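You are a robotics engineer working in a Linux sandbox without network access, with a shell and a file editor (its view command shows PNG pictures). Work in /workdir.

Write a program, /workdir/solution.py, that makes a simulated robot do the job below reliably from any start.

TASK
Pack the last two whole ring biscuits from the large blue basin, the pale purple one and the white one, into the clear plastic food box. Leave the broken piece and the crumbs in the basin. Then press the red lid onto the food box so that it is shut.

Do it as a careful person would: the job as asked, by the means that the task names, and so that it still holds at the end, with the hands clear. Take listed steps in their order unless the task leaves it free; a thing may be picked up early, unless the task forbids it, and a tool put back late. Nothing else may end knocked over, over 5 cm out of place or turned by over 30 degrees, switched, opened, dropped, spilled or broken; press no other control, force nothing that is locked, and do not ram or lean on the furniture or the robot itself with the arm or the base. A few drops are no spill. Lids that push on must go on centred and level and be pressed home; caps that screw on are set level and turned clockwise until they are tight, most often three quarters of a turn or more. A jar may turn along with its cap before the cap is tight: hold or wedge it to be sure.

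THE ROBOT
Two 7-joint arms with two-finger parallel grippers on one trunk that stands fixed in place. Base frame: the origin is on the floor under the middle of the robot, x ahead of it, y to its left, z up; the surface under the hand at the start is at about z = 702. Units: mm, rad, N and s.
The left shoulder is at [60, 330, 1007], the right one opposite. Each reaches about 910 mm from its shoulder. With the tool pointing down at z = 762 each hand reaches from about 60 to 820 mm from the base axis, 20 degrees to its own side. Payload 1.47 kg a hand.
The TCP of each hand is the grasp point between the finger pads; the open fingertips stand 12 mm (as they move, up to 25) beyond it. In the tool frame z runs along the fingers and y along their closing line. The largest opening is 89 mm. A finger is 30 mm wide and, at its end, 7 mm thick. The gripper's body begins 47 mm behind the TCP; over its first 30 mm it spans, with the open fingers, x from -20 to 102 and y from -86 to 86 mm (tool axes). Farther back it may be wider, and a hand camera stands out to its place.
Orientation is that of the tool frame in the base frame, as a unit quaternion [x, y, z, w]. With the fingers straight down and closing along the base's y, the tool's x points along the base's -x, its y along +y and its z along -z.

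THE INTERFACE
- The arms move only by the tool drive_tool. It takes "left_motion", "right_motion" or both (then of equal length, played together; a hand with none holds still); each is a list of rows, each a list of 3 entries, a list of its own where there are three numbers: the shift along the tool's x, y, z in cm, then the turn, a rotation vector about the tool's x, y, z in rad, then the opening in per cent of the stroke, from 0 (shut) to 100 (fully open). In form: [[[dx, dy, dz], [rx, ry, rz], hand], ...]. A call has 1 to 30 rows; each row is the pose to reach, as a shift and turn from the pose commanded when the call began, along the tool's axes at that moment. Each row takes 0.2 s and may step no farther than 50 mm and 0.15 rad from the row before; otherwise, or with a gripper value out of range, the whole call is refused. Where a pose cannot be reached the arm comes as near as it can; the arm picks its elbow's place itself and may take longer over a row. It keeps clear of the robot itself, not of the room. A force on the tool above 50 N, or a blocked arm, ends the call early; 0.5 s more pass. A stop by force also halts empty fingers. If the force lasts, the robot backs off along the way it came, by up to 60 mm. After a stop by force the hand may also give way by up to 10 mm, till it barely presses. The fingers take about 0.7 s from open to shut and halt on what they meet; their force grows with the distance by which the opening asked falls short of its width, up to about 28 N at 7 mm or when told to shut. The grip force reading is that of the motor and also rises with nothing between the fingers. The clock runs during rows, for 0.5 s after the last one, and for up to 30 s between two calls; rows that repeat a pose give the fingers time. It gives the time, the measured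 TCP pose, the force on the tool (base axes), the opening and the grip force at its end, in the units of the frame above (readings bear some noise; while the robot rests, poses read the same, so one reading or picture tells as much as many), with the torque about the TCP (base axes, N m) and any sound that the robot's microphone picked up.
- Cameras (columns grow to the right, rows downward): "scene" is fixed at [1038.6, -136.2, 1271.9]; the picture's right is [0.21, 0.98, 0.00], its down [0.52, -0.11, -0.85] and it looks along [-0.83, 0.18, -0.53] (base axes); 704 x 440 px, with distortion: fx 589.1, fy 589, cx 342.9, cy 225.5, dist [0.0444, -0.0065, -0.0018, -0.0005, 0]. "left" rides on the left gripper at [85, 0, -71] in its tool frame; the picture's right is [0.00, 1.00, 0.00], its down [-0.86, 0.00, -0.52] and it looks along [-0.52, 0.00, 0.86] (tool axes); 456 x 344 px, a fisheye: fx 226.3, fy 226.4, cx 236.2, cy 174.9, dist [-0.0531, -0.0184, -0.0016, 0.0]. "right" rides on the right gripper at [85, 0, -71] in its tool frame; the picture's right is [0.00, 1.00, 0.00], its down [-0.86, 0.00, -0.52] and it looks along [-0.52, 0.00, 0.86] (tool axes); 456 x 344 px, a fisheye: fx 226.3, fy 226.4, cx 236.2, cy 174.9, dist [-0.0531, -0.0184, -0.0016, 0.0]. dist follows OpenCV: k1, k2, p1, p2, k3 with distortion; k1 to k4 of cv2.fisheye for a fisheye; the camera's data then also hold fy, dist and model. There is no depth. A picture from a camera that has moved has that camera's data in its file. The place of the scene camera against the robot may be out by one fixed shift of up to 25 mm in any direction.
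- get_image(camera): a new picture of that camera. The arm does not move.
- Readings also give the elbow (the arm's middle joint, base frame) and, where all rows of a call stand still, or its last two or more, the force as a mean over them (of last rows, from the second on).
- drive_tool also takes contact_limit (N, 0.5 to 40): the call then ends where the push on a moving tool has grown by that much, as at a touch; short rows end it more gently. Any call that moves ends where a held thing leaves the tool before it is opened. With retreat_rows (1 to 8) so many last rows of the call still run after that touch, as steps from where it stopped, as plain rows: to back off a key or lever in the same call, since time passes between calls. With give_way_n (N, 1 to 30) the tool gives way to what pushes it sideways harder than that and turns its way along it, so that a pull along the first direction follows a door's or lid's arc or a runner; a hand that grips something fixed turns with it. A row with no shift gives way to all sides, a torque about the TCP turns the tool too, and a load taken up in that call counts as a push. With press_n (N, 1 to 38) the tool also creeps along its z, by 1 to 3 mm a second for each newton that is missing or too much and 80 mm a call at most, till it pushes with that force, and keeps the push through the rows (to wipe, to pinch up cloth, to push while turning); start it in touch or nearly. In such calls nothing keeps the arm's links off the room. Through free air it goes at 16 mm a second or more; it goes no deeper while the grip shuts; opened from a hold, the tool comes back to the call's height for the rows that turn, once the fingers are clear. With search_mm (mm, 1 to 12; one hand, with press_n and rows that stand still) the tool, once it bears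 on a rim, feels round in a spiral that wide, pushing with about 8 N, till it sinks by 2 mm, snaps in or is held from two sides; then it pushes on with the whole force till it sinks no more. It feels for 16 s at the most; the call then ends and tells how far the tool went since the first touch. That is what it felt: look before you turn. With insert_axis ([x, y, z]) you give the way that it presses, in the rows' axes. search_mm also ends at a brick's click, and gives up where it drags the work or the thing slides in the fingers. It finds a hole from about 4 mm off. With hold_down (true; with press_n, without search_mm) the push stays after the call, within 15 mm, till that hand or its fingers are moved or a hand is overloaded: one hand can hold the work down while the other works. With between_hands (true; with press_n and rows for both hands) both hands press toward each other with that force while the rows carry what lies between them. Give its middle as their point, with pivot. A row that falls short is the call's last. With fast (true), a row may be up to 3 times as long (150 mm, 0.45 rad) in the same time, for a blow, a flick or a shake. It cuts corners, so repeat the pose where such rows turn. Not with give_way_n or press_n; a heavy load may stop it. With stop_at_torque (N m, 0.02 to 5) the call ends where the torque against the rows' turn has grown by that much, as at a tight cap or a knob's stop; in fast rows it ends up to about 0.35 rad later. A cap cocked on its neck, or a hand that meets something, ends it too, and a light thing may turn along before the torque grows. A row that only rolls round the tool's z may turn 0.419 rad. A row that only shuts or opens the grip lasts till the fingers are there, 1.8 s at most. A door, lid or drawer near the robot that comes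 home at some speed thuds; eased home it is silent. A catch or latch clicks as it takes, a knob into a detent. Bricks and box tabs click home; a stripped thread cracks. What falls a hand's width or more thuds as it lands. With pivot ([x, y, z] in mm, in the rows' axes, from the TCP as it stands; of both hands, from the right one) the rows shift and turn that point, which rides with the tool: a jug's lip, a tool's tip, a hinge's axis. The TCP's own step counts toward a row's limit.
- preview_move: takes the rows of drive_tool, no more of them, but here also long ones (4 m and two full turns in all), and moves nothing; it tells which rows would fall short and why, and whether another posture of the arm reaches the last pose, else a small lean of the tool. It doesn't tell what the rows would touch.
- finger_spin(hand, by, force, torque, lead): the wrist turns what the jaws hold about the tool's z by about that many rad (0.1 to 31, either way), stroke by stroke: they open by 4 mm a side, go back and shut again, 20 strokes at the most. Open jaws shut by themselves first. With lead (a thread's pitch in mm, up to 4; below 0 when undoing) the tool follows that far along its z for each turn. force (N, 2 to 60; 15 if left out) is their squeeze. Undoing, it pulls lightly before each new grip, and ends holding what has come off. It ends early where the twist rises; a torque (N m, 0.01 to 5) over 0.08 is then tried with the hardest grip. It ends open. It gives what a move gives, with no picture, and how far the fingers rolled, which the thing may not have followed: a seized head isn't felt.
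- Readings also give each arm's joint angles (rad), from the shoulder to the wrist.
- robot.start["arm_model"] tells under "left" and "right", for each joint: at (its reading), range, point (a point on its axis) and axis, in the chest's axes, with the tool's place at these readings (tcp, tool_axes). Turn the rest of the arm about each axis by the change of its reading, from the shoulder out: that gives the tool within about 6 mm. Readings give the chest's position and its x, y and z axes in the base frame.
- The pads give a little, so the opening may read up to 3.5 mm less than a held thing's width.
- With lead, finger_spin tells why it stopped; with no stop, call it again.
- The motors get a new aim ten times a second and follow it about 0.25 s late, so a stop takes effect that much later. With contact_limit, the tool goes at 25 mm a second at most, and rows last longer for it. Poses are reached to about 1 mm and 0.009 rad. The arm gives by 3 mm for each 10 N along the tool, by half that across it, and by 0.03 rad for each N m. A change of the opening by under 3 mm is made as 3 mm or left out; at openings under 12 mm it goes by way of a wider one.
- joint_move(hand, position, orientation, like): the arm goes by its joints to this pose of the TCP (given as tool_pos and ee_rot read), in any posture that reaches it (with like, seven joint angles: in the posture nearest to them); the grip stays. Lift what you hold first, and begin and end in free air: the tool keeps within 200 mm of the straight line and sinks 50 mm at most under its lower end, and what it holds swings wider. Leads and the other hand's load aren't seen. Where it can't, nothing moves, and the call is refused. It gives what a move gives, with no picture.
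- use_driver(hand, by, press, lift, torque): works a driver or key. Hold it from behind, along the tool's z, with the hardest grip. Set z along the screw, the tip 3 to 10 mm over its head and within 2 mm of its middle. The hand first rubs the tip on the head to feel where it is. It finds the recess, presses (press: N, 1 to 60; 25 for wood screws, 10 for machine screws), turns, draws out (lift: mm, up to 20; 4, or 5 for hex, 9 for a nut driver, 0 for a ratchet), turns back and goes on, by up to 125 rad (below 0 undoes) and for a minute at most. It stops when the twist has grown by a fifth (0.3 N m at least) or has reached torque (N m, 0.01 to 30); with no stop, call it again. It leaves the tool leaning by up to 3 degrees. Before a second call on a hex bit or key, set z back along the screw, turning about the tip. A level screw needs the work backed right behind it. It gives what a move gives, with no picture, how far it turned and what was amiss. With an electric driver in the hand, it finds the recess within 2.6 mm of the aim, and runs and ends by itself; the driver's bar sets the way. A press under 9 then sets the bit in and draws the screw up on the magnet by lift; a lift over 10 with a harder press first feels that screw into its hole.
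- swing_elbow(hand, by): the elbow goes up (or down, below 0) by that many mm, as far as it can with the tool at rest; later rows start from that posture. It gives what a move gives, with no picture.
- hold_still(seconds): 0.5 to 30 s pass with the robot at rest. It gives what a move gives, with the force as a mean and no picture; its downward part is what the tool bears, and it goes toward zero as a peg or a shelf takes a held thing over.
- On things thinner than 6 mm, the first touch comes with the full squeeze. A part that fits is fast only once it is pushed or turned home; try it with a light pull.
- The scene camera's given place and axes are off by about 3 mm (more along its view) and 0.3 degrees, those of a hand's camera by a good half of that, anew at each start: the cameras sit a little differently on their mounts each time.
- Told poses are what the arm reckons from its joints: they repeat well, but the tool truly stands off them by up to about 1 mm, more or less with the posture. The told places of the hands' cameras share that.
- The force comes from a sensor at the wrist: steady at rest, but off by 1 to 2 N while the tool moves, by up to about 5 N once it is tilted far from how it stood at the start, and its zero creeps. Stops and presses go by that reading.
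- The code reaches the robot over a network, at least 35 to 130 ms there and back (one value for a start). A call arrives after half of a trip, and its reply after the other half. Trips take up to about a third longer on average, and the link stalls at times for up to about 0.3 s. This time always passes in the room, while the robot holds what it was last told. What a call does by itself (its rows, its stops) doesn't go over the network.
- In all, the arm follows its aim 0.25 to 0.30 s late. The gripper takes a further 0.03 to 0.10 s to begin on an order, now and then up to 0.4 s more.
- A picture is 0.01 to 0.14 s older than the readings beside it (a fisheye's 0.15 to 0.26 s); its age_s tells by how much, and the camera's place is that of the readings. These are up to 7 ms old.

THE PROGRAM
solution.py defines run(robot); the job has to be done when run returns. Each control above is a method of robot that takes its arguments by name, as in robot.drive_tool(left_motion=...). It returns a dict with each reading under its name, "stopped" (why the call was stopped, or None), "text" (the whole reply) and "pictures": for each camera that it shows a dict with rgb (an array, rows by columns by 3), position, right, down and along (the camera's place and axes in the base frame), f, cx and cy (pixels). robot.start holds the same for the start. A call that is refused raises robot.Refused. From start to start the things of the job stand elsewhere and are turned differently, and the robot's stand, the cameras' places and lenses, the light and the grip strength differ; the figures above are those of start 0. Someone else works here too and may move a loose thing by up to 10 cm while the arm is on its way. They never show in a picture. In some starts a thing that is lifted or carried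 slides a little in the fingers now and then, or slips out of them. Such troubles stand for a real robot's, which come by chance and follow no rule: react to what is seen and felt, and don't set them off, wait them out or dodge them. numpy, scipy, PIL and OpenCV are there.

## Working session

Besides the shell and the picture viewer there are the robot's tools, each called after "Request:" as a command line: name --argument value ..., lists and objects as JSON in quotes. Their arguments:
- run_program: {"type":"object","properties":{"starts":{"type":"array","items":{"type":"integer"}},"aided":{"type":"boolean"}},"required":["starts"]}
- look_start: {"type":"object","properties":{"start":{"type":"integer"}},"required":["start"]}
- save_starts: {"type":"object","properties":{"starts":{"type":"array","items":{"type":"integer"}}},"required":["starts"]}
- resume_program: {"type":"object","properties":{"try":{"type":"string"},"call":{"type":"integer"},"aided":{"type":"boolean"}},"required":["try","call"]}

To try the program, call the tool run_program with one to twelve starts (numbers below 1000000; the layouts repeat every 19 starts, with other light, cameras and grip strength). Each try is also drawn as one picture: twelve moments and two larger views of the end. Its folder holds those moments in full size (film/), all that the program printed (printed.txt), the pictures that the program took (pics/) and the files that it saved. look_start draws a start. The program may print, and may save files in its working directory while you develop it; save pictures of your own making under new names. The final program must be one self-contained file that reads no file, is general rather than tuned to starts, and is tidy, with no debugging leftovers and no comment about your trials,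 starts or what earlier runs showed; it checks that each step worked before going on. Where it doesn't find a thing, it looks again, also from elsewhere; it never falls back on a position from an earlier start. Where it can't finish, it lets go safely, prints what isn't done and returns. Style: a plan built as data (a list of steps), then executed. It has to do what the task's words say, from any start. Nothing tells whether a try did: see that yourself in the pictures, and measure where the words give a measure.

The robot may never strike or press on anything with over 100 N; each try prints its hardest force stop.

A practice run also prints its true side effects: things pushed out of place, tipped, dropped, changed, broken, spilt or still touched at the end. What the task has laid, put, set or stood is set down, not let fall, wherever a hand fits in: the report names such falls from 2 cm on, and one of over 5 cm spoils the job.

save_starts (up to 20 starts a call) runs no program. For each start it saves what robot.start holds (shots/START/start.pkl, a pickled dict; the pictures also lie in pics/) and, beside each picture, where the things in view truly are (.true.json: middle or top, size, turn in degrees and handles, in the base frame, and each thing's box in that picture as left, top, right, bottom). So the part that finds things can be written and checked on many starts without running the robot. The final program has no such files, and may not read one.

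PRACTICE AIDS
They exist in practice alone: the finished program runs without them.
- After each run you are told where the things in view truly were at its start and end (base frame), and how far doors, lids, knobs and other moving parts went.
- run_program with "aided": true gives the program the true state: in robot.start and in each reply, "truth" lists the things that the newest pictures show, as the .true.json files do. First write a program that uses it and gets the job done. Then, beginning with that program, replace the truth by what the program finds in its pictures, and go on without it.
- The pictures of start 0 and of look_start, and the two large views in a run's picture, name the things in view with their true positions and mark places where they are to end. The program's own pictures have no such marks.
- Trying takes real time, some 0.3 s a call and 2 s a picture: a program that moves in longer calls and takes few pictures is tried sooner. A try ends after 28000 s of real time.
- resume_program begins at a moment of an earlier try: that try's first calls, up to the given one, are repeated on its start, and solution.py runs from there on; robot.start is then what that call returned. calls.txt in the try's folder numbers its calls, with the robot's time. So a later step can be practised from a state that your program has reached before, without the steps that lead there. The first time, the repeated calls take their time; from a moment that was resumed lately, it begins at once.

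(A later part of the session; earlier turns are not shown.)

```bash
cd /workdir && sed -n 1,420p solution.py
```

```text
"""Pack the two whole ring biscuits into the clear food box and press its red lid shut.

The left hand moves the biscuits. The right hand pinches the lid by its raised
rim, hooks it over the box and presses it home. Everything is found with the
hand cameras. Lengths are in mm and angles in degrees, in the base frame.
"""
from collections import namedtuple

import cv2
import numpy as np
from scipy.ndimage import gaussian_filter1d
from scipy.optimize import least_squares
from scipy.spatial.transform import Rotation

# ---------------------------------------------------------------- geometry

UP = np.array([0.0, 0.0, 1.0])
FINGERS_DOWN = np.diag([-1.0, 1.0, -1.0])


def turn(axis, degrees):
    return Rotation.from_euler(axis, degrees, degrees=True).as_matrix()


def wrap(degrees, period=360.0):
    return (degrees + period / 2) % period - period / 2


def at_height(point, z):
    return np.array([point[0], point[1], z], float)


def flat_distance(a, b):
    return float(np.hypot(a[0] - b[0], a[1] - b[1]))


class Pose:
    """A position p and axes R; a @ b chains poses, a(points) carries points."""

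    def __init__(self, p=(0, 0, 0), R=None):
        self.p = np.array(p, float)
        self.R = np.eye(3) if R is None else np.array(R, float)

    def __matmul__(self, other):
        return Pose(self(other.p), self.R @ other.R)

    def __call__(self, points):
        return np.asarray(points, float) @ self.R.T + self.p

    def inverse(self):
        return Pose(-self.R.T @ self.p, self.R.T)

    def shifted(self, by):
        return Pose(self.p + by, self.R)

    def at_height(self, z):
        return Pose(at_height(self.p, z), self.R)

    def toward(self, other, share):
        twist = Rotation.from_matrix(self.R.T @ other.R).as_rotvec()
        return Pose(self.p + share * (other.p - self.p),
                    self.R @ Rotation.from_rotvec(share * twist).as_matrix())

    def angle_to(self, other):
        return float(np.degrees(Rotation.from_matrix(self.R.T @ other.R).magnitude()))

    @property
    def yaw(self):
        return float(np.degrees(np.arctan2(self.R[1, 0], self.R[0, 0])))

    @property
    def tilt(self):
        return float(np.degrees(np.arccos(np.clip(self.R[2, 2], -1, 1))))


def level_pose(point, yaw):
    return Pose(point, turn("z", yaw))


def tool_down(point, yaw=0.0, pitch=0.0):
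    """Fingers down; at yaw 0 the camera is on the robot's side, and pitch raises it."""
    return Pose(point, turn("z", yaw) @ turn("y", pitch) @ FINGERS_DOWN)


class Outline:
    """A rectangle with round corners about the origin, long along x."""

    def __init__(self, length, width, radius):
        self.half = np.array([length / 2, width / 2])
        self.radius = radius

    def outside_by(self, points):
        q = np.abs(np.asarray(points)[..., :2]) - (self.half - self.radius)
        return np.linalg.norm(np.maximum(q, 0), axis=-1) + np.minimum(q.max(-1), 0) - self.radius

    def samples(self, spacing):
        """Points along the outline (z = 0) and their outward normals."""
        a, b = self.half - self.radius
        points, normals = [], []
        for quarter in range(4):
            out, side = (a, b) if quarter % 2 == 0 else (b, a)
            straight = max(1, int(round(2 * side / spacing)))
            curved = max(1, int(round(np.pi / 2 * self.radius / spacing)))
            along = np.r_[side * (2 * (np.arange(straight) + 0.5) / straight - 1), [side] * curved]
            angle = np.r_[np.zeros(straight), np.pi / 2 * (np.arange(curved) + 0.5) / curved]
            normal = np.c_[np.cos(angle), np.sin(angle), 0 * angle]
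            point = np.c_[0 * along + out, along, 0 * along] + self.radius * normal
            axes = turn("z", 90 * quarter)
            points.append(point @ axes.T)
            normals.append(normal @ axes.T)
        return np.vstack(points), np.vstack(normals)


# ---------------------------------------------------------------- the robot

CAMERA_SEAT = np.array([85.0, 0.0, -71.0])  # in the tool frame
LOOKOUTS = [(430, 370), (470, 200), (460, 50), (580, 260)]  # the left hand's; the right one's are mirrored
ELBOW_UP = [0.2, -0.2, 0.0, 2.2, 0.0, 1.2, -2.5]  # joint angles in rad


def finger_reach(opening):
    """How far the fingertips stand beyond the TCP."""
    return float(np.interp(opening, [0, 15, 34, 44, 62, 89], [24.7, 25.2, 24.7, 23.7, 20.7, 12.3]))


def hand_parts(opening):
    """Corner points (tool frame) of convex parts that cover the fingers and the body."""
    pad, tip = opening / 2, finger_reach(opening)
    sections = [(15, [(pad, tip), (pad + 7, tip), (pad + 10, tip - 30), (pad, tip - 30)]),
                (15, [(pad, tip - 22), (pad + 15, tip - 22), (pad + 18, tip - 50), (pad, tip - 50)]),
                (17, [(pad + 2, tip - 40), (pad + 18, tip - 40), (pad / 2 + 28, -62), (8, -62)]),
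                (8, [(pad + 10, tip - 50), (pad + 20, tip - 50), (pad + 33, tip - 64),
                     (pad + 33, -62), (pad + 10, -62)])]
    parts = [np.array([(x, side * y, z) for x in (-half, half) for y, z in corners])
             for half, corners in sections for side in (-1, 1)]
    return parts + [np.array([(x, y, z) for x in (-20, 24) for y in (-60, 0, 60) for z in (-55, -90)])]


def hand_hull(opening):
    """Points (tool frame) on the outside of the fingers, the body and the camera."""
    pad, tip = opening / 2, finger_reach(opening)
    sides = [(15, pad + 7, tip), (15, pad + 9, tip - 12), (15, pad + 15, tip - 24), (15, pad + 18, tip - 42),
             (17, pad + 18, tip - 50), (8, pad + 26, tip - 51), (10, pad + 35, tip - 60), (24, 64, -47)]
    points = [(i * x, j * y, z) for x, y, z in sides for i in (-1, 0, 1) for j in (-1, 1)]
    return np.array(points + [(x, y, -45) for x in (75, 88, 102) for y in (-18, 0, 18)], float)


# ---------------------------------------------------------------- pictures

LENS_SPREAD = 0.98  # the radius of the usable picture, in focal lengths


class View:
    """A hand camera's fisheye picture, with the pixels that the hand itself hides."""

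    def __init__(self, picture, tool, opening, mount=Pose()):
        self.rgb = np.asarray(picture["rgb"], np.float32)
        axes = np.array([picture["right"], picture["down"], picture["along"]], float).T
        self.camera = Pose(picture["position"], Rotation.from_matrix(axes).as_matrix()) @ mount
        self.focal = np.array([picture["f"], picture["fy"]])
        self.centre = np.array([picture["cx"], picture["cy"]])
        self.dist = list(picture["dist"])
        self.tool = tool
        rows, cols = np.indices(self.rgb.shape[:2])
        spread = np.hypot(cols - self.centre[0], rows - self.centre[1]) / self.focal[0]
        clear = (spread < LENS_SPREAD).astype(np.uint8)
        for part in hand_parts(opening):
            pixels = np.round(self.project(tool(part))).astype(np.int32)
            cv2.fillConvexPoly(clear, cv2.convexHull(pixels), 0)
        self.clear = cv2.erode(clear, np.ones((9, 9), np.uint8)).astype(np.float32)

    def project(self, points):
        c = (np.asarray(points, float) - self.camera.p) @ self.camera.R
        radius = np.maximum(np.hypot(c[..., 0], c[..., 1]), 1e-9)
        angle = np.minimum(np.arctan2(radius, c[..., 2]), 1.4)
        bent = angle * np.polyval(self.dist[::-1] + [1.0], angle ** 2)
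        return c[..., :2] * (bent / radius)[..., None] * self.focal + self.centre

    def sample(self, image, points):
        """The image's values at a 2-d grid of points in space, and which are in sight."""
        pixels = self.project(points).astype(np.float32)
        values = cv2.remap(image.astype(np.float32), pixels, None, cv2.INTER_LINEAR, borderMode=cv2.BORDER_REPLICATE)
        return values, cv2.remap(self.clear, pixels, None, cv2.INTER_LINEAR) > 0.99

    def brightness(self):
        return (self.rgb.min(axis=2) + self.rgb.mean(axis=2)) / 250

    def redness(self):
        return np.maximum(self.rgb[..., 0] - self.rgb[..., 1:].max(axis=2), 0) / 170

    def is_red(self):
        r, g, b = np.moveaxis(cv2.GaussianBlur(self.rgb, (0, 0), 1), 2, 0)
        return (r - np.maximum(g, b) > 0.33 * (r + 20)) & (g - b < 0.3 * (r - g))

    def is_light_blue(self, green_share=0.56):
        r, g, b = np.moveaxis(cv2.GaussianBlur(self.rgb, (0, 0), 1), 2, 0)
        return (b - r > 0.3 * (b + 20)) & (g > green_share * b)


def level_grid(middle, reach, z, step):
    """Points of a level square; rows run along y, columns along x."""
    ticks = np.arange(-reach, reach + step / 2, step)
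    x, y = np.meshgrid(middle[0] + ticks, middle[1] + ticks)
    return np.dstack([x, y, np.full_like(x, z)])


# ---------------------------------------------------------------- fitting shapes to edges

MIN_EDGE = 0.012
PRIOR_WEIGHT = 2.0


class Shape:
    """An outline swept along a side profile of (inset, z) pairs, and the image it stands out in."""

    def __init__(self, outline, profile, image, spacing=3.0):
        self.outline = outline
        self.image = image
        self.base, self.normals = outline.samples(spacing)
        self.skin = np.stack([self.base - inset * self.normals + z * UP for inset, z in profile], 1)

    def silhouette(self, view, pose):
        """The points of the shape that form its contour, their pixels and outward directions."""
        skin = pose(self.skin)
        pixels = view.project(skin)
        run = view.project(skin[:, 0] + np.cross(UP, self.normals) @ pose.R.T) - pixels[:, 0]
        outward = np.c_[-run[:, 1], run[:, 0]] / (np.linalg.norm(run, axis=1)[:, None] + 1e-9)
        outward *= np.sign((view.camera.p - pose.p) @ pose.R[:, 2])
        pick = np.arange(len(skin)), np.einsum("nkd,nd->nk", pixels, outward).argmax(axis=1)
        return self.skin[pick], pixels[pick], outward


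Edges = namedtuple("Edges", "view points pixels outward scale in_sight")
Fit = namedtuple("Fit", "pose support in_sight mount")


def find_edges(view, image, shape, pose, reach):
    """The steepest outward drop of the image within reach (mm) of each contour point."""
    points, pixels, outward = shape.silhouette(view, pose)
    scale = view.focal[0] / np.linalg.norm(pose(points) - view.camera.p, axis=1)
    limit = np.maximum(reach * scale, 2.0)
    step = 0.5
    offsets = step * np.arange(-int(limit.max() / step) - 6, int(limit.max() / step) + 7)
    grid = (pixels[:, None] + offsets[:, None] * outward[:, None]).astype(np.float32)
    values = cv2.remap(image, grid, None, cv2.INTER_LINEAR, borderMode=cv2.BORDER_REPLICATE)
    clear = cv2.remap(view.clear, grid, None, cv2.INTER_LINEAR) > 0.99
    drop = -gaussian_filter1d(values, 1.6, axis=1, order=1, mode="nearest") / step
    nearness = np.maximum(1 - 0.5 * (offsets / limit[:, None]) ** 2, 0)
    crest = (drop >= np.roll(drop, 1, axis=1)) & (drop >= np.roll(drop, -1, axis=1))
    nearness *= clear & crest & (np.abs(offsets) <= limit[:, None])
    row = np.arange(len(points))
    best = np.clip((drop * nearness).argmax(axis=1), 1, len(offsets) - 2)
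    before, peak, after = (drop[row, best + k] for k in (-1, 0, 1))
    in_sight = clear[:, len(offsets) // 2]
    good = in_sight & (peak > MIN_EDGE) & (nearness[row, best] > 0)
    offset = offsets[best] + step * 0.5 * (after - before) / np.maximum(2 * peak - before - after, 1e-6)
    pixels = pixels + offset[:, None] * outward
    return Edges(view, points[good], pixels[good], outward[good], scale[good], int(in_sight.sum()))


def nudged(pose, change):
    """The pose shifted by change[:3] and turned about its own origin by change[3:] degrees."""
    return Pose(pose.p + change[:3], Rotation.from_rotvec(change[3:], degrees=True).as_matrix() @ pose.R)


def fit_shape(views, shape, guess, freedom, reaches=(8, 4, 2, 1.5), mount_freedom=(0,) * 6):
    """Fit the shape's contour to the views.

    freedom is the likely error of the guess in x, y, z and about them, and
    mount_freedom that of the camera's seat on the tool. support is the share of
    the contour in sight that lies on an edge.
    """
    spread = np.r_[freedom, mount_freedom].astype(float)
    free = spread > 0
    images = [cv2.GaussianBlur(shape.image(view), (0, 0), 0.7) for view in views]

    def unpack(x):
        change = np.zeros(12)
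        change[free] = x * spread[free]
        return nudged(guess, change[:6]), nudged(Pose(), change[6:])

    def misses(x, edges):
        pose, mount = unpack(x)
        gaps = []
        for e in edges:
            seen = e.view.camera @ mount.inverse() @ e.view.camera.inverse() @ pose
            gaps.append(np.sum((e.view.project(seen(e.points)) - e.pixels) * e.outward, axis=1))
        return np.concatenate(gaps)

    def cost(x, edges, soft):
        gap = misses(x, edges) / soft
        return np.r_[np.sign(gap) * np.sqrt(np.log1p(gap ** 2)), PRIOR_WEIGHT * x]

    x = np.zeros(free.sum())
    for reach in reaches:
        pose, mount = unpack(x)
        edges = [find_edges(v, image, shape, v.camera @ mount.inverse() @ v.camera.inverse() @ pose, reach)
                 for v, image in zip(views, images)]
        x = least_squares(cost, x, args=(edges, max(0.4, reach / 4)), max_nfev=20).x
    pose, mount = unpack(x)
    allowed = np.maximum(1.0, 0.9 * np.concatenate([e.scale for e in edges]))
    in_sight = sum(e.in_sight for e in edges)
    support = np.sum(np.abs(misses(x, edges)) < allowed) / max(in_sight, 1)
    return Fit(pose, float(support), in_sight / (len(views) * len(shape.base)), mount)


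# ---------------------------------------------------------------- finding the things

# The frames of the box, the lid and the basin lie in the middle of their top rims.
BOX = Shape(Outline(162, 90, 24), [(0.7, 0), (0, -1), (0, -3)], View.brightness)
LID = Shape(Outline(170, 98.2, 30), [(1.5, 0), (0.4, -0.5), (0, -1.5), (0, -17)], View.redness)
BASIN = Outline(291, 191, 40)
BASIN_FLOOR = Outline(178, 116, 14)
TABLE = 702
BOX_TOP = TABLE + 61
BOX_BOTTOM = TABLE + 4
BASIN_TOP = TABLE + 83
BASIN_BOTTOM = TABLE + 3
LID_HEIGHT = 27
LID_ON_BOX = BOX_TOP + 8.3
PANEL_DEPTH = 4
RING_RADIUS = 17
RING_HEIGHT = 10
LID_GUESSES = [(TABLE + LID_HEIGHT, "x", 0), (LID_ON_BOX, "x", 0)] + [
    (z, axis, lean) for z in (BOX_TOP - 5, BOX_TOP + 20) for lean in (25, -25, 50, -50) for axis in "xy"]
ON_LEVEL = (10, 10, 2, 0, 0, 6)
MIN_RING_SCORE = 0.2


def is_sound(fit, in_sight=0.6):
    return fit.support > 0.72 and fit.in_sight > in_sight


def likely_boxes(view, z):
    """The two poses at which the box's rim best matches a top view at that height."""
    step = 2.0
    grid = level_grid(view.tool.p, 340, z, step)
    top, seen = view.sample(np.log(view.brightness() + 0.2), grid)
    coloured, _ = view.sample(view.is_red() | view.is_light_blue(), grid)
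    top = cv2.GaussianBlur(top, (0, 0), 0.8)
    slope = np.dstack(np.gradient(top)[::-1])
    slope *= (seen / (np.linalg.norm(slope, axis=2) + 0.04))[..., None]
    allowed = cv2.blur(coloured, (25, 25)) < 0.5
    points, normals = BOX.outline.samples(step)
    matches = []
    for yaw in np.arange(-90, 90, 3.0):
        axes = turn("z", yaw)
        kernel = np.zeros((91, 91, 2), np.float32)
        for inset, weight in ((0, -1.0), (6, 0.6)):
            cells = np.round((points - inset * normals) @ axes.T / step).astype(int) + 45
            np.add.at(kernel, (cells[:, 1], cells[:, 0]), weight * (normals @ axes.T)[:, :2] / len(points))
        score = allowed * sum(cv2.filter2D(slope[..., k], -1, kernel[..., k], borderType=cv2.BORDER_CONSTANT)
                              for k in (0, 1))
        cell = np.unravel_index(score.argmax(), score.shape)
        matches.append((score[cell], yaw, cell))
    return [level_pose(grid[cell], yaw) for score, yaw, cell in sorted(matches)[-2:] if score > 0.45]


def find_box(view):
    for z in (BOX_TOP, BOX_TOP - 6, BOX_TOP + 6):
        fits = [fit_shape([view], BOX, guess, ON_LEVEL, (4, 2, 1.5)) for guess in likely_boxes(view, z)]
        if any(map(is_sound, fits)):
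            return max(filter(is_sound, fits), key=lambda fit: fit.support)
    return None


def patches(view, mask, z, smallest):
    """The mask's patches in a top view, largest first, as (pose, length, width, area)."""
    step = 2.0
    grid = level_grid(view.tool.p, 450, z, step)
    top, seen = view.sample(mask, grid)
    top = cv2.morphologyEx(((top > 0.5) & seen).astype(np.uint8), cv2.MORPH_OPEN, np.ones((3, 3), np.uint8))
    contours, _ = cv2.findContours(top, cv2.RETR_EXTERNAL, cv2.CHAIN_APPROX_SIMPLE)
    found = []
    for contour in sorted(contours, key=cv2.contourArea, reverse=True):
        area = cv2.contourArea(contour) * step ** 2
        if area > smallest:
            middle, (a, b), angle = cv2.minAreaRect(contour)
            pose = level_pose(grid[0, 0] + step * at_height(middle, 0), wrap(angle + 90 * (a < b), 180))
            found.append((pose, step * max(a, b), step * min(a, b), area))
    return found


def find_basin(view):
    for green_share in (0.56, 0.6, 0.52, 0.64):
        for pose, length, width, _ in patches(view, view.is_light_blue(green_share), BASIN_TOP - 2, 30000):
            if np.all(np.abs([length, width] - 2 * BASIN.half) < 20):
                return pose.at_height(BASIN_TOP)
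    return None


def spot_lid(view):
    """A rough, level pose of the nearest red patch that could be the lid."""
    likely = [pose for pose, length, width, area in patches(view, view.is_red(), TABLE + LID_HEIGHT, 3000)
              if 100 < length < 320 and width > 25 and area > 0.65 * length * width]
    return min(likely, key=lambda pose: flat_distance(pose.p, view.tool.p), default=None)


def fit_lid(views, rough):
    """The lid's full pose: flat on the table if that fits, else the best of other heights and leans."""
    fits = []
    for z, axis, lean in LID_GUESSES:
        ray = rough.p - views[0].camera.p
        guess = Pose(rough.p + ray * (z - rough.p[2]) / ray[2], rough.R @ turn(axis, lean))
        fits.append(fit_shape(views, LID, guess, (15, 15, 15, 10, 10, 10), (14, 8, 4, 2, 1.5)))
        if fits[-1].support > 0.88:
            break
    return max(fits, key=lambda fit: fit.support)


Ring = namedtuple("Ring", "foot score purple whole")


def is_whole_ring(rgb, pale, apart):
    """Pale all the way round a darker hole, and of no strong colour; apart is the distance from its middle."""
    body = (apart > 8) & (apart < 14)
    ground = np.median(pale[(apart > RING_RADIUS + 2) & (apart < RING_RADIUS + 6)])
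    level = (pale - ground) / max(np.median(pale[body]) - ground, 1e-3)
    colour = rgb[body].mean(axis=0)
    return np.mean(level[body] > 0.5) > 0.925 and level[apart < 6].min() < 0.8 and colour.min() > 0.55 * colour.max()
```

Request:
run_program --starts '[5011,5012,5013,5014,5015,5016,5017,5018,5019,5020,5021,5022]'

```text
start 5011: the program ran to its end; ended at 249 s after 146 calls; force stops 0; side effects: none; picture: runs/052_start5011/film.png
truly, at the start (base frame, mm): ring biscuit middle [595.0, 210.0, 712.0], turned -90.0 degrees; food box middle [553.0, 26.0, 732.0], turned 171.0 degrees; ring biscuit middle [535.0, 200.0, 711.0], turned -90.0 degrees; large serving basin middle [550.0, 210.0, 743.0], turned -90.0 degrees; icing crumb middle [480.0, 239.0, 707.0], turned -92.0 degrees; icing crumb middle [495.0, 215.0, 707.0], turned -92.0 degrees; broken biscuit middle [498.0, 242.0, 709.0], turned -92.0 degrees; icing crumb middle [481.0, 249.0, 707.0], turned -92.0 degrees; icing crumb middle [486.0, 260.0, 708.0], turned -92.0 degrees; icing crumb middle [502.0, 260.0, 708.0], turned -93.0 degrees; lid middle [550.0, -180.0, 720.0], turned -90.0 degrees
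truly, at the end (base frame, mm): ring biscuit middle [579.0, 21.0, 713.0], turned -45.0 degrees; food box middle [555.0, 25.0, 732.0], turned 171.0 degrees; ring biscuit middle [532.0, 28.0, 712.0], turned -83.0 degrees; icing crumb middle [486.0, 260.0, 708.0], turned -92.0 degrees; icing crumb middle [502.0, 260.0, 708.0], turned -93.0 degrees; icing crumb middle [481.0, 249.0, 707.0], turned -92.0 degrees; large serving basin middle [550.0, 210.0, 743.0], turned -90.0 degrees; icing crumb middle [480.0, 239.0, 707.0], turned -92.0 degrees; broken biscuit middle [498.0, 242.0, 709.0], turned -92.0 degrees; icing crumb middle [495.0, 215.0, 707.0], turned -92.0 degrees; tongs middle [526.0, -690.0, 717.0], turned 2.0 degrees; lid middle [555.0, 25.0, 761.0], turned -9.0 degrees
Done: both ring biscuits are in the food box, and its lid has snapped shut.

start 5012: the program ran to its end; ended at 239 s after 149 calls; force stops 0; side effects: none; picture: runs/052_start5012/film.png
truly, at the start (base frame, mm): ring biscuit middle [595.0, 260.0, 712.0], turned -90.0 degrees; food box middle [448.0, 59.0, 732.0], turned -40.0 degrees; ring biscuit middle [535.0, 250.0, 711.0], turned -90.0 degrees; large serving basin middle [550.0, 260.0, 743.0], turned -90.0 degrees; lid middle [550.0, -130.0, 720.0], turned -90.0 degrees; broken biscuit middle [498.0, 292.0, 709.0], turned -92.0 degrees; icing crumb middle [495.0, 265.0, 707.0], turned -92.0 degrees; icing crumb middle [486.0, 309.0, 708.0], turned -92.0 degrees; taped biscuit carton middle [856.0, 261.0, 822.0], turned -88.0 degrees
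truly, at the end (base frame, mm): ring biscuit middle [467.0, 41.0, 713.0], turned -70.0 degrees; food box middle [449.0, 59.0, 732.0], turned -40.0 degrees; ring biscuit middle [430.0, 72.0, 712.0], turned -118.0 degrees; large serving basin middle [550.0, 260.0, 743.0], turned -90.0 degrees; broken biscuit middle [498.0, 292.0, 709.0], turned -92.0 degrees; icing crumb middle [495.0, 265.0, 707.0], turned -92.0 degrees; lid middle [449.0, 59.0, 761.0], turned -40.0 degrees; tongs middle [525.0, -640.0, 717.0], turned 2.0 degrees
Done: both ring biscuits are in the food box, and its lid has snapped shut.

start 5013: the program ran to its end; ended at 302 s after 187 calls; force stops 0; side effects: none; picture: runs/052_start5013/film.png
truly, at the start (base frame, mm): ring biscuit middle [595.0, 160.0, 712.0], turned -90.0 degrees; food box middle [510.0, -47.0, 732.0], turned 26.0 degrees; ring biscuit middle [535.0, 150.0, 711.0], turned -90.0 degrees; lid middle [550.0, -230.0, 720.0], turned -90.0 degrees; large serving basin middle [550.0, 160.0, 743.0], turned -90.0 degrees; broken biscuit middle [498.0, 192.0, 709.0], turned -92.0 degrees; icing crumb middle [486.0, 210.0, 708.0], turned -92.0 degrees
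truly, at the end (base frame, mm): ring biscuit middle [533.0, -29.0, 713.0], turned -140.0 degrees; food box middle [512.0, -41.0, 732.0], turned 31.0 degrees; ring biscuit middle [491.0, -54.0, 712.0], turned -43.0 degrees; icing crumb middle [486.0, 210.0, 708.0], turned -92.0 degrees; broken biscuit middle [498.0, 192.0, 709.0], turned -92.0 degrees; large serving basin middle [550.0, 160.0, 743.0], turned -90.0 degrees; lid middle [512.0, -41.0, 761.0], turned -149.0 degrees; serving spoon middle [551.0, 696.0, 718.0], turned -89.0 degrees
Trying to lay the lid on the box: stopped in row 17 (right hand): the held thing left the tool; the commanded pose is now the measured one
Trying to lay the lid on the box: stopped in row 11 (right hand): the held thing left the tool; the commanded pose is now the measured one
Done: both ring biscuits are in the food box, and its lid has snapped shut.

start 5014: the program ran to its end; ended at 253 s after 151 calls; force stops 0; side effects: none; picture: runs/052_start5014/film.png
truly, at the start (base frame, mm): ring biscuit middle [545.0, 160.0, 712.0], turned -90.0 degrees; food box middle [456.0, -43.0, 732.0], turned 143.0 degrees; ring biscuit middle [485.0, 150.0, 711.0], turned -90.0 degrees; large serving basin middle [500.0, 160.0, 743.0], turned -90.0 degrees; lid middle [500.0, -230.0, 720.0], turned -90.0 degrees; broken biscuit middle [448.0, 192.0, 709.0], turned -92.0 degrees; icing crumb middle [445.0, 165.0, 707.0], turned -92.0 degrees; taped biscuit carton middle [806.0, 161.0, 822.0], turned -88.0 degrees
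truly, at the end (base frame, mm): ring biscuit middle [476.0, -59.0, 713.0], turned -66.0 degrees; food box middle [457.0, -43.0, 732.0], turned 143.0 degrees; ring biscuit middle [438.0, -29.0, 712.0], turned -108.0 degrees; large serving basin middle [500.0, 160.0, 743.0], turned -90.0 degrees; icing crumb middle [445.0, 165.0, 707.0], turned -92.0 degrees; lid middle [457.0, -43.0, 761.0], turned -37.0 degrees; crumpled film bag middle [733.0, 467.0, 710.0], its own corners [[692.0, 413.0, 710.0], [761.0, 406.0, 711.0], [773.0, 516.0, 709.0], [703.0, 523.0, 709.0]], 100% lying open
Done: both ring biscuits are in the food box, and its lid has snapped shut.

start 5015: the program ran to its end; ended at 254 s after 146 calls; force stops 0; side effects: none; picture: runs/052_start5015/film.png
truly, at the start (base frame, mm): ring biscuit middle [595.0, 260.0, 712.0], turned -90.0 degrees; food box middle [452.0, 63.0, 732.0], turned 170.0 degrees; ring biscuit middle [535.0, 250.0, 711.0], turned -90.0 degrees; lid middle [550.0, -130.0, 720.0], turned -90.0 degrees; large serving basin middle [550.0, 260.0, 743.0], turned -90.0 degrees; icing crumb middle [486.0, 310.0, 708.0], turned -92.0 degrees; broken biscuit middle [498.0, 292.0, 709.0], turned -92.0 degrees
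truly, at the end (base frame, mm): ring biscuit middle [477.0, 57.0, 713.0], turned -40.0 degrees; food box middle [453.0, 62.0, 732.0], turned 170.0 degrees; ring biscuit middle [430.0, 65.0, 712.0], turned -89.0 degrees; large serving basin middle [550.0, 260.0, 743.0], turned -90.0 degrees; icing crumb middle [486.0, 310.0, 708.0], turned -92.0 degrees; broken biscuit middle [498.0, 292.0, 709.0], turned -92.0 degrees; lid middle [453.0, 63.0, 763.0], turned -10.0 degrees; tongs middle [526.0, -640.0, 717.0], turned 2.0 degrees
Done: both ring biscuits are in the food box, and its lid has snapped shut.

start 5016: the program ran to its end; ended at 260 s after 146 calls; force stops 0; side effects: none; picture: runs/052_start5016/film.png
truly, at the start (base frame, mm): ring biscuit middle [595.0, 160.0, 712.0], turned -90.0 degrees; food box middle [458.0, -56.0, 732.0], turned -17.0 degrees; ring biscuit middle [535.0, 150.0, 711.0], turned -90.0 degrees; lid middle [550.0, -230.0, 720.0], turned -90.0 degrees; large serving basin middle [550.0, 160.0, 743.0], turned -90.0 degrees; icing crumb middle [495.0, 165.0, 707.0], turned -92.0 degrees; broken biscuit middle [498.0, 192.0, 709.0], turned -92.0 degrees; icing crumb middle [486.0, 209.0, 708.0], turned -92.0 degrees
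truly, at the end (base frame, mm): ring biscuit middle [483.0, -64.0, 713.0], turned -45.0 degrees; food box middle [459.0, -56.0, 732.0], turned -17.0 degrees; ring biscuit middle [437.0, -50.0, 712.0], turned -89.0 degrees; icing crumb middle [486.0, 209.0, 708.0], turned -92.0 degrees; broken biscuit middle [498.0, 192.0, 709.0], turned -92.0 degrees; large serving basin middle [550.0, 160.0, 743.0], turned -90.0 degrees; icing crumb middle [495.0, 165.0, 707.0], turned -92.0 degrees; lid middle [459.0, -56.0, 761.0], turned -17.0 degrees; serving spoon middle [551.0, 696.0, 718.0], turned -89.0 degrees
Done: both ring biscuits are in the food box, and its lid has snapped shut.

start 5017: the program ran to its end; ended at 256 s after 146 calls; force stops 0; side effects: none; picture: runs/052_start5017/film.png
truly, at the start (base frame, mm): ring biscuit middle [595.0, 210.0, 712.0], turned -90.0 degrees; food box middle [450.0, 39.0, 732.0], turned -176.0 degrees; ring biscuit middle [535.0, 200.0, 711.0], turned -90.0 degrees; large serving basin middle [550.0, 210.0, 743.0], turned -90.0 degrees; icing crumb middle [486.0, 259.0, 708.0], turned -92.0 degrees; broken biscuit middle [498.0, 242.0, 709.0], turned -92.0 degrees; icing crumb middle [502.0, 260.0, 708.0], turned -93.0 degrees; icing crumb middle [495.0, 215.0, 707.0], turned -92.0 degrees; lid middle [550.0, -180.0, 720.0], turned -90.0 degrees
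truly, at the end (base frame, mm): ring biscuit middle [475.0, 41.0, 713.0], turned -25.0 degrees; food box middle [450.0, 39.0, 732.0], turned -176.0 degrees; ring biscuit middle [427.0, 37.0, 712.0], turned -67.0 degrees; icing crumb middle [486.0, 259.0, 708.0], turned -92.0 degrees; icing crumb middle [502.0, 260.0, 708.0], turned -93.0 degrees; large serving basin middle [550.0, 210.0, 743.0], turned -90.0 degrees; broken biscuit middle [498.0, 242.0, 709.0], turned -92.0 degrees; icing crumb middle [495.0, 215.0, 707.0], turned -92.0 degrees; lid middle [450.0, 39.0, 761.0], turned 4.0 degrees; tongs middle [525.0, -690.0, 717.0], turned 2.0 degrees
Done: both ring biscuits are in the food box, and its lid has snapped shut.

start 5018: the program ran to its end; ended at 248 s after 145 calls; force stops 0; side effects: none; picture: runs/052_start5018/film.png
truly, at the start (base frame, mm): ring biscuit middle [645.0, 210.0, 712.0], turned -90.0 degrees; food box middle [539.0, 14.0, 732.0], turned -156.0 degrees; ring biscuit middle [585.0, 200.0, 711.0], turned -90.0 degrees; large serving basin middle [600.0, 210.0, 743.0], turned -90.0 degrees; icing crumb middle [536.0, 259.0, 708.0], turned -92.0 degrees; broken biscuit middle [548.0, 242.0, 709.0], turned -92.0 degrees; icing crumb middle [545.0, 215.0, 707.0], turned -92.0 degrees; lid middle [600.0, -180.0, 720.0], turned -90.0 degrees
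truly, at the end (base frame, mm): ring biscuit middle [562.0, 25.0, 713.0], turned -5.0 degrees; food box middle [539.0, 15.0, 732.0], turned -156.0 degrees; ring biscuit middle [517.0, 5.0, 712.0], turned -55.0 degrees; icing crumb middle [536.0, 259.0, 708.0], turned -92.0 degrees; broken biscuit middle [548.0, 242.0, 709.0], turned -92.0 degrees; large serving basin middle [600.0, 210.0, 743.0], turned -90.0 degrees; icing crumb middle [545.0, 215.0, 707.0], turned -92.0 degrees; lid middle [539.0, 15.0, 761.0], turned -156.0 degrees; tongs middle [575.0, -690.0, 717.0], turned 2.0 degrees
Done: both ring biscuits are in the food box, and its lid has snapped shut.

start 5019: the program ran to its end; ended at 256 s after 146 calls; force stops 0; side effects: none; picture: runs/052_start5019/film.png
truly, at the start (base frame, mm): ring biscuit middle [595.0, 260.0, 712.0], turned -90.0 degrees; food box middle [507.0, 22.0, 732.0], turned -4.0 degrees; ring biscuit middle [535.0, 250.0, 711.0], turned -90.0 degrees; large serving basin middle [550.0, 260.0, 743.0], turned -90.0 degrees; lid middle [550.0, -130.0, 720.0], turned -90.0 degrees; icing crumb middle [495.0, 265.0, 707.0], turned -92.0 degrees; broken biscuit middle [498.0, 292.0, 709.0], turned -92.0 degrees; icing crumb middle [481.0, 299.0, 707.0], turned -92.0 degrees; icing crumb middle [486.0, 309.0, 708.0], turned -92.0 degrees; icing crumb middle [502.0, 310.0, 708.0], turned -93.0 degrees
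truly, at the end (base frame, mm): ring biscuit middle [532.0, 19.0, 713.0], turned -33.0 degrees; food box middle [508.0, 21.0, 732.0], turned -4.0 degrees; ring biscuit middle [484.0, 22.0, 712.0], turned -82.0 degrees; large serving basin middle [550.0, 260.0, 743.0], turned -90.0 degrees; icing crumb middle [486.0, 309.0, 708.0], turned -92.0 degrees; icing crumb middle [481.0, 299.0, 707.0], turned -92.0 degrees; icing crumb middle [502.0, 310.0, 708.0], turned -93.0 degrees; broken biscuit middle [498.0, 292.0, 709.0], turned -92.0 degrees; icing crumb middle [495.0, 265.0, 707.0], turned -92.0 degrees; tongs middle [525.0, -640.0, 717.0], turned 2.0 degrees; lid middle [508.0, 21.0, 761.0], turned -4.0 degrees
Done: both ring biscuits are in the food box, and its lid has snapped shut.

start 5020: the program ran to its end; ended at 357 s after 203 calls; force stops 0; side effects: none; picture: runs/052_start5020/film.png
truly, at the start (base frame, mm): ring biscuit middle [595.0, 260.0, 712.0], turned -90.0 degrees; food box middle [537.0, 47.0, 732.0], turned -20.0 degrees; ring biscuit middle [535.0, 250.0, 711.0], turned -90.0 degrees; lid middle [550.0, -130.0, 720.0], turned -90.0 degrees; large serving basin middle [550.0, 260.0, 743.0], turned -90.0 degrees; icing crumb middle [486.0, 310.0, 708.0], turned -92.0 degrees; broken biscuit middle [498.0, 292.0, 709.0], turned -92.0 degrees; icing crumb middle [495.0, 265.0, 707.0], turned -92.0 degrees
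truly, at the end (base frame, mm): ring biscuit middle [559.0, 37.0, 713.0], turned -44.0 degrees; food box middle [537.0, 46.0, 732.0], turned -21.0 degrees; ring biscuit middle [514.0, 53.0, 712.0], turned -95.0 degrees; large serving basin middle [550.0, 260.0, 743.0], turned -90.0 degrees; icing crumb middle [486.0, 310.0, 708.0], turned -92.0 degrees; broken biscuit middle [498.0, 292.0, 709.0], turned -92.0 degrees; icing crumb middle [495.0, 265.0, 707.0], turned -92.0 degrees; tongs middle [526.0, -640.0, 717.0], turned 2.0 degrees; lid middle [537.0, 46.0, 761.0], turned -21.0 degrees
Trying to lay the lid on the box: the lid has not gone over the box's rim
Trying to lay the lid on the box: stopped in row 7 (right hand): the held thing left the tool; the commanded pose is now the measured one
Done: both ring biscuits are in the food box, and its lid has snapped shut.

start 5021: the program ran to its end; ended at 259 s after 145 calls; force stops 0; side effects: none; picture: runs/052_start5021/film.png
truly, at the start (base frame, mm): ring biscuit middle [595.0, 260.0, 712.0], turned -90.0 degrees; food box middle [548.0, 63.0, 732.0], turned -145.0 degrees; ring biscuit middle [535.0, 250.0, 711.0], turned -90.0 degrees; lid middle [550.0, -130.0, 720.0], turned -90.0 degrees; large serving basin middle [550.0, 260.0, 743.0], turned -90.0 degrees; icing crumb middle [480.0, 288.0, 707.0], turned -92.0 degrees; icing crumb middle [481.0, 299.0, 707.0], turned -92.0 degrees; icing crumb middle [495.0, 265.0, 707.0], turned -92.0 degrees; icing crumb middle [486.0, 309.0, 708.0], turned -92.0 degrees; broken biscuit middle [498.0, 292.0, 709.0], turned -92.0 degrees; icing crumb middle [502.0, 310.0, 708.0], turned -93.0 degrees
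truly, at the end (base frame, mm): ring biscuit middle [569.0, 76.0, 713.0], turned -145.0 degrees; food box middle [548.0, 64.0, 732.0], turned -144.0 degrees; ring biscuit middle [529.0, 49.0, 712.0], turned -43.0 degrees; large serving basin middle [550.0, 260.0, 743.0], turned -90.0 degrees; icing crumb middle [486.0, 309.0, 708.0], turned -92.0 degrees; icing crumb middle [481.0, 299.0, 707.0], turned -92.0 degrees; icing crumb middle [502.0, 310.0, 708.0], turned -93.0 degrees; icing crumb middle [480.0, 288.0, 707.0], turned -92.0 degrees; broken biscuit middle [498.0, 292.0, 709.0], turned -92.0 degrees; icing crumb middle [495.0, 265.0, 707.0], turned -92.0 degrees; tongs middle [525.0, -640.0, 717.0], turned 2.0 degrees; lid middle [548.0, 64.0, 761.0], turned -144.0 degrees
Done: both ring biscuits are in the food box, and its lid has snapped shut.

start 5022: the program ran to its end; ended at 318 s after 188 calls; force stops 0; side effects: none; picture: runs/052_start5022/film.png
truly, at the start (base frame, mm): ring biscuit middle [595.0, 260.0, 712.0], turned -90.0 degrees; food box middle [432.0, 98.0, 732.0], turned -6.0 degrees; ring biscuit middle [535.0, 250.0, 711.0], turned -90.0 degrees; lid middle [550.0, -130.0, 720.0], turned -90.0 degrees; large serving basin middle [550.0, 260.0, 743.0], turned -90.0 degrees; icing crumb middle [481.0, 299.0, 707.0], turned -92.0 degrees; icing crumb middle [486.0, 309.0, 708.0], turned -92.0 degrees; icing crumb middle [495.0, 265.0, 707.0], turned -92.0 degrees; broken biscuit middle [498.0, 292.0, 709.0], turned -92.0 degrees; icing crumb middle [502.0, 310.0, 708.0], turned -93.0 degrees
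truly, at the end (base frame, mm): ring biscuit middle [458.0, 93.0, 713.0], turned 167.0 degrees; food box middle [433.0, 97.0, 732.0], turned -6.0 degrees; ring biscuit middle [409.0, 98.0, 712.0], turned -81.0 degrees; large serving basin middle [550.0, 260.0, 743.0], turned -90.0 degrees; icing crumb middle [486.0, 309.0, 708.0], turned -92.0 degrees; icing crumb middle [481.0, 299.0, 707.0], turned -92.0 degrees; icing crumb middle [502.0, 310.0, 708.0], turned -93.0 degrees; broken biscuit middle [498.0, 292.0, 709.0], turned -92.0 degrees; icing crumb middle [495.0, 265.0, 707.0], turned -92.0 degrees; lid middle [433.0, 97.0, 761.0], turned -6.0 degrees; tongs middle [525.0, -640.0, 717.0], turned 2.0 degrees
Trying to lay the lid on the box: stopped in row 5 (right hand): the held thing left the tool; the commanded pose is now the measured one
Trying to lay the lid on the box: stopped in row 6 (right hand): the held thing left the tool; the commanded pose is now the measured one
Done: both ring biscuits are in the food box, and its lid has snapped shut.
```

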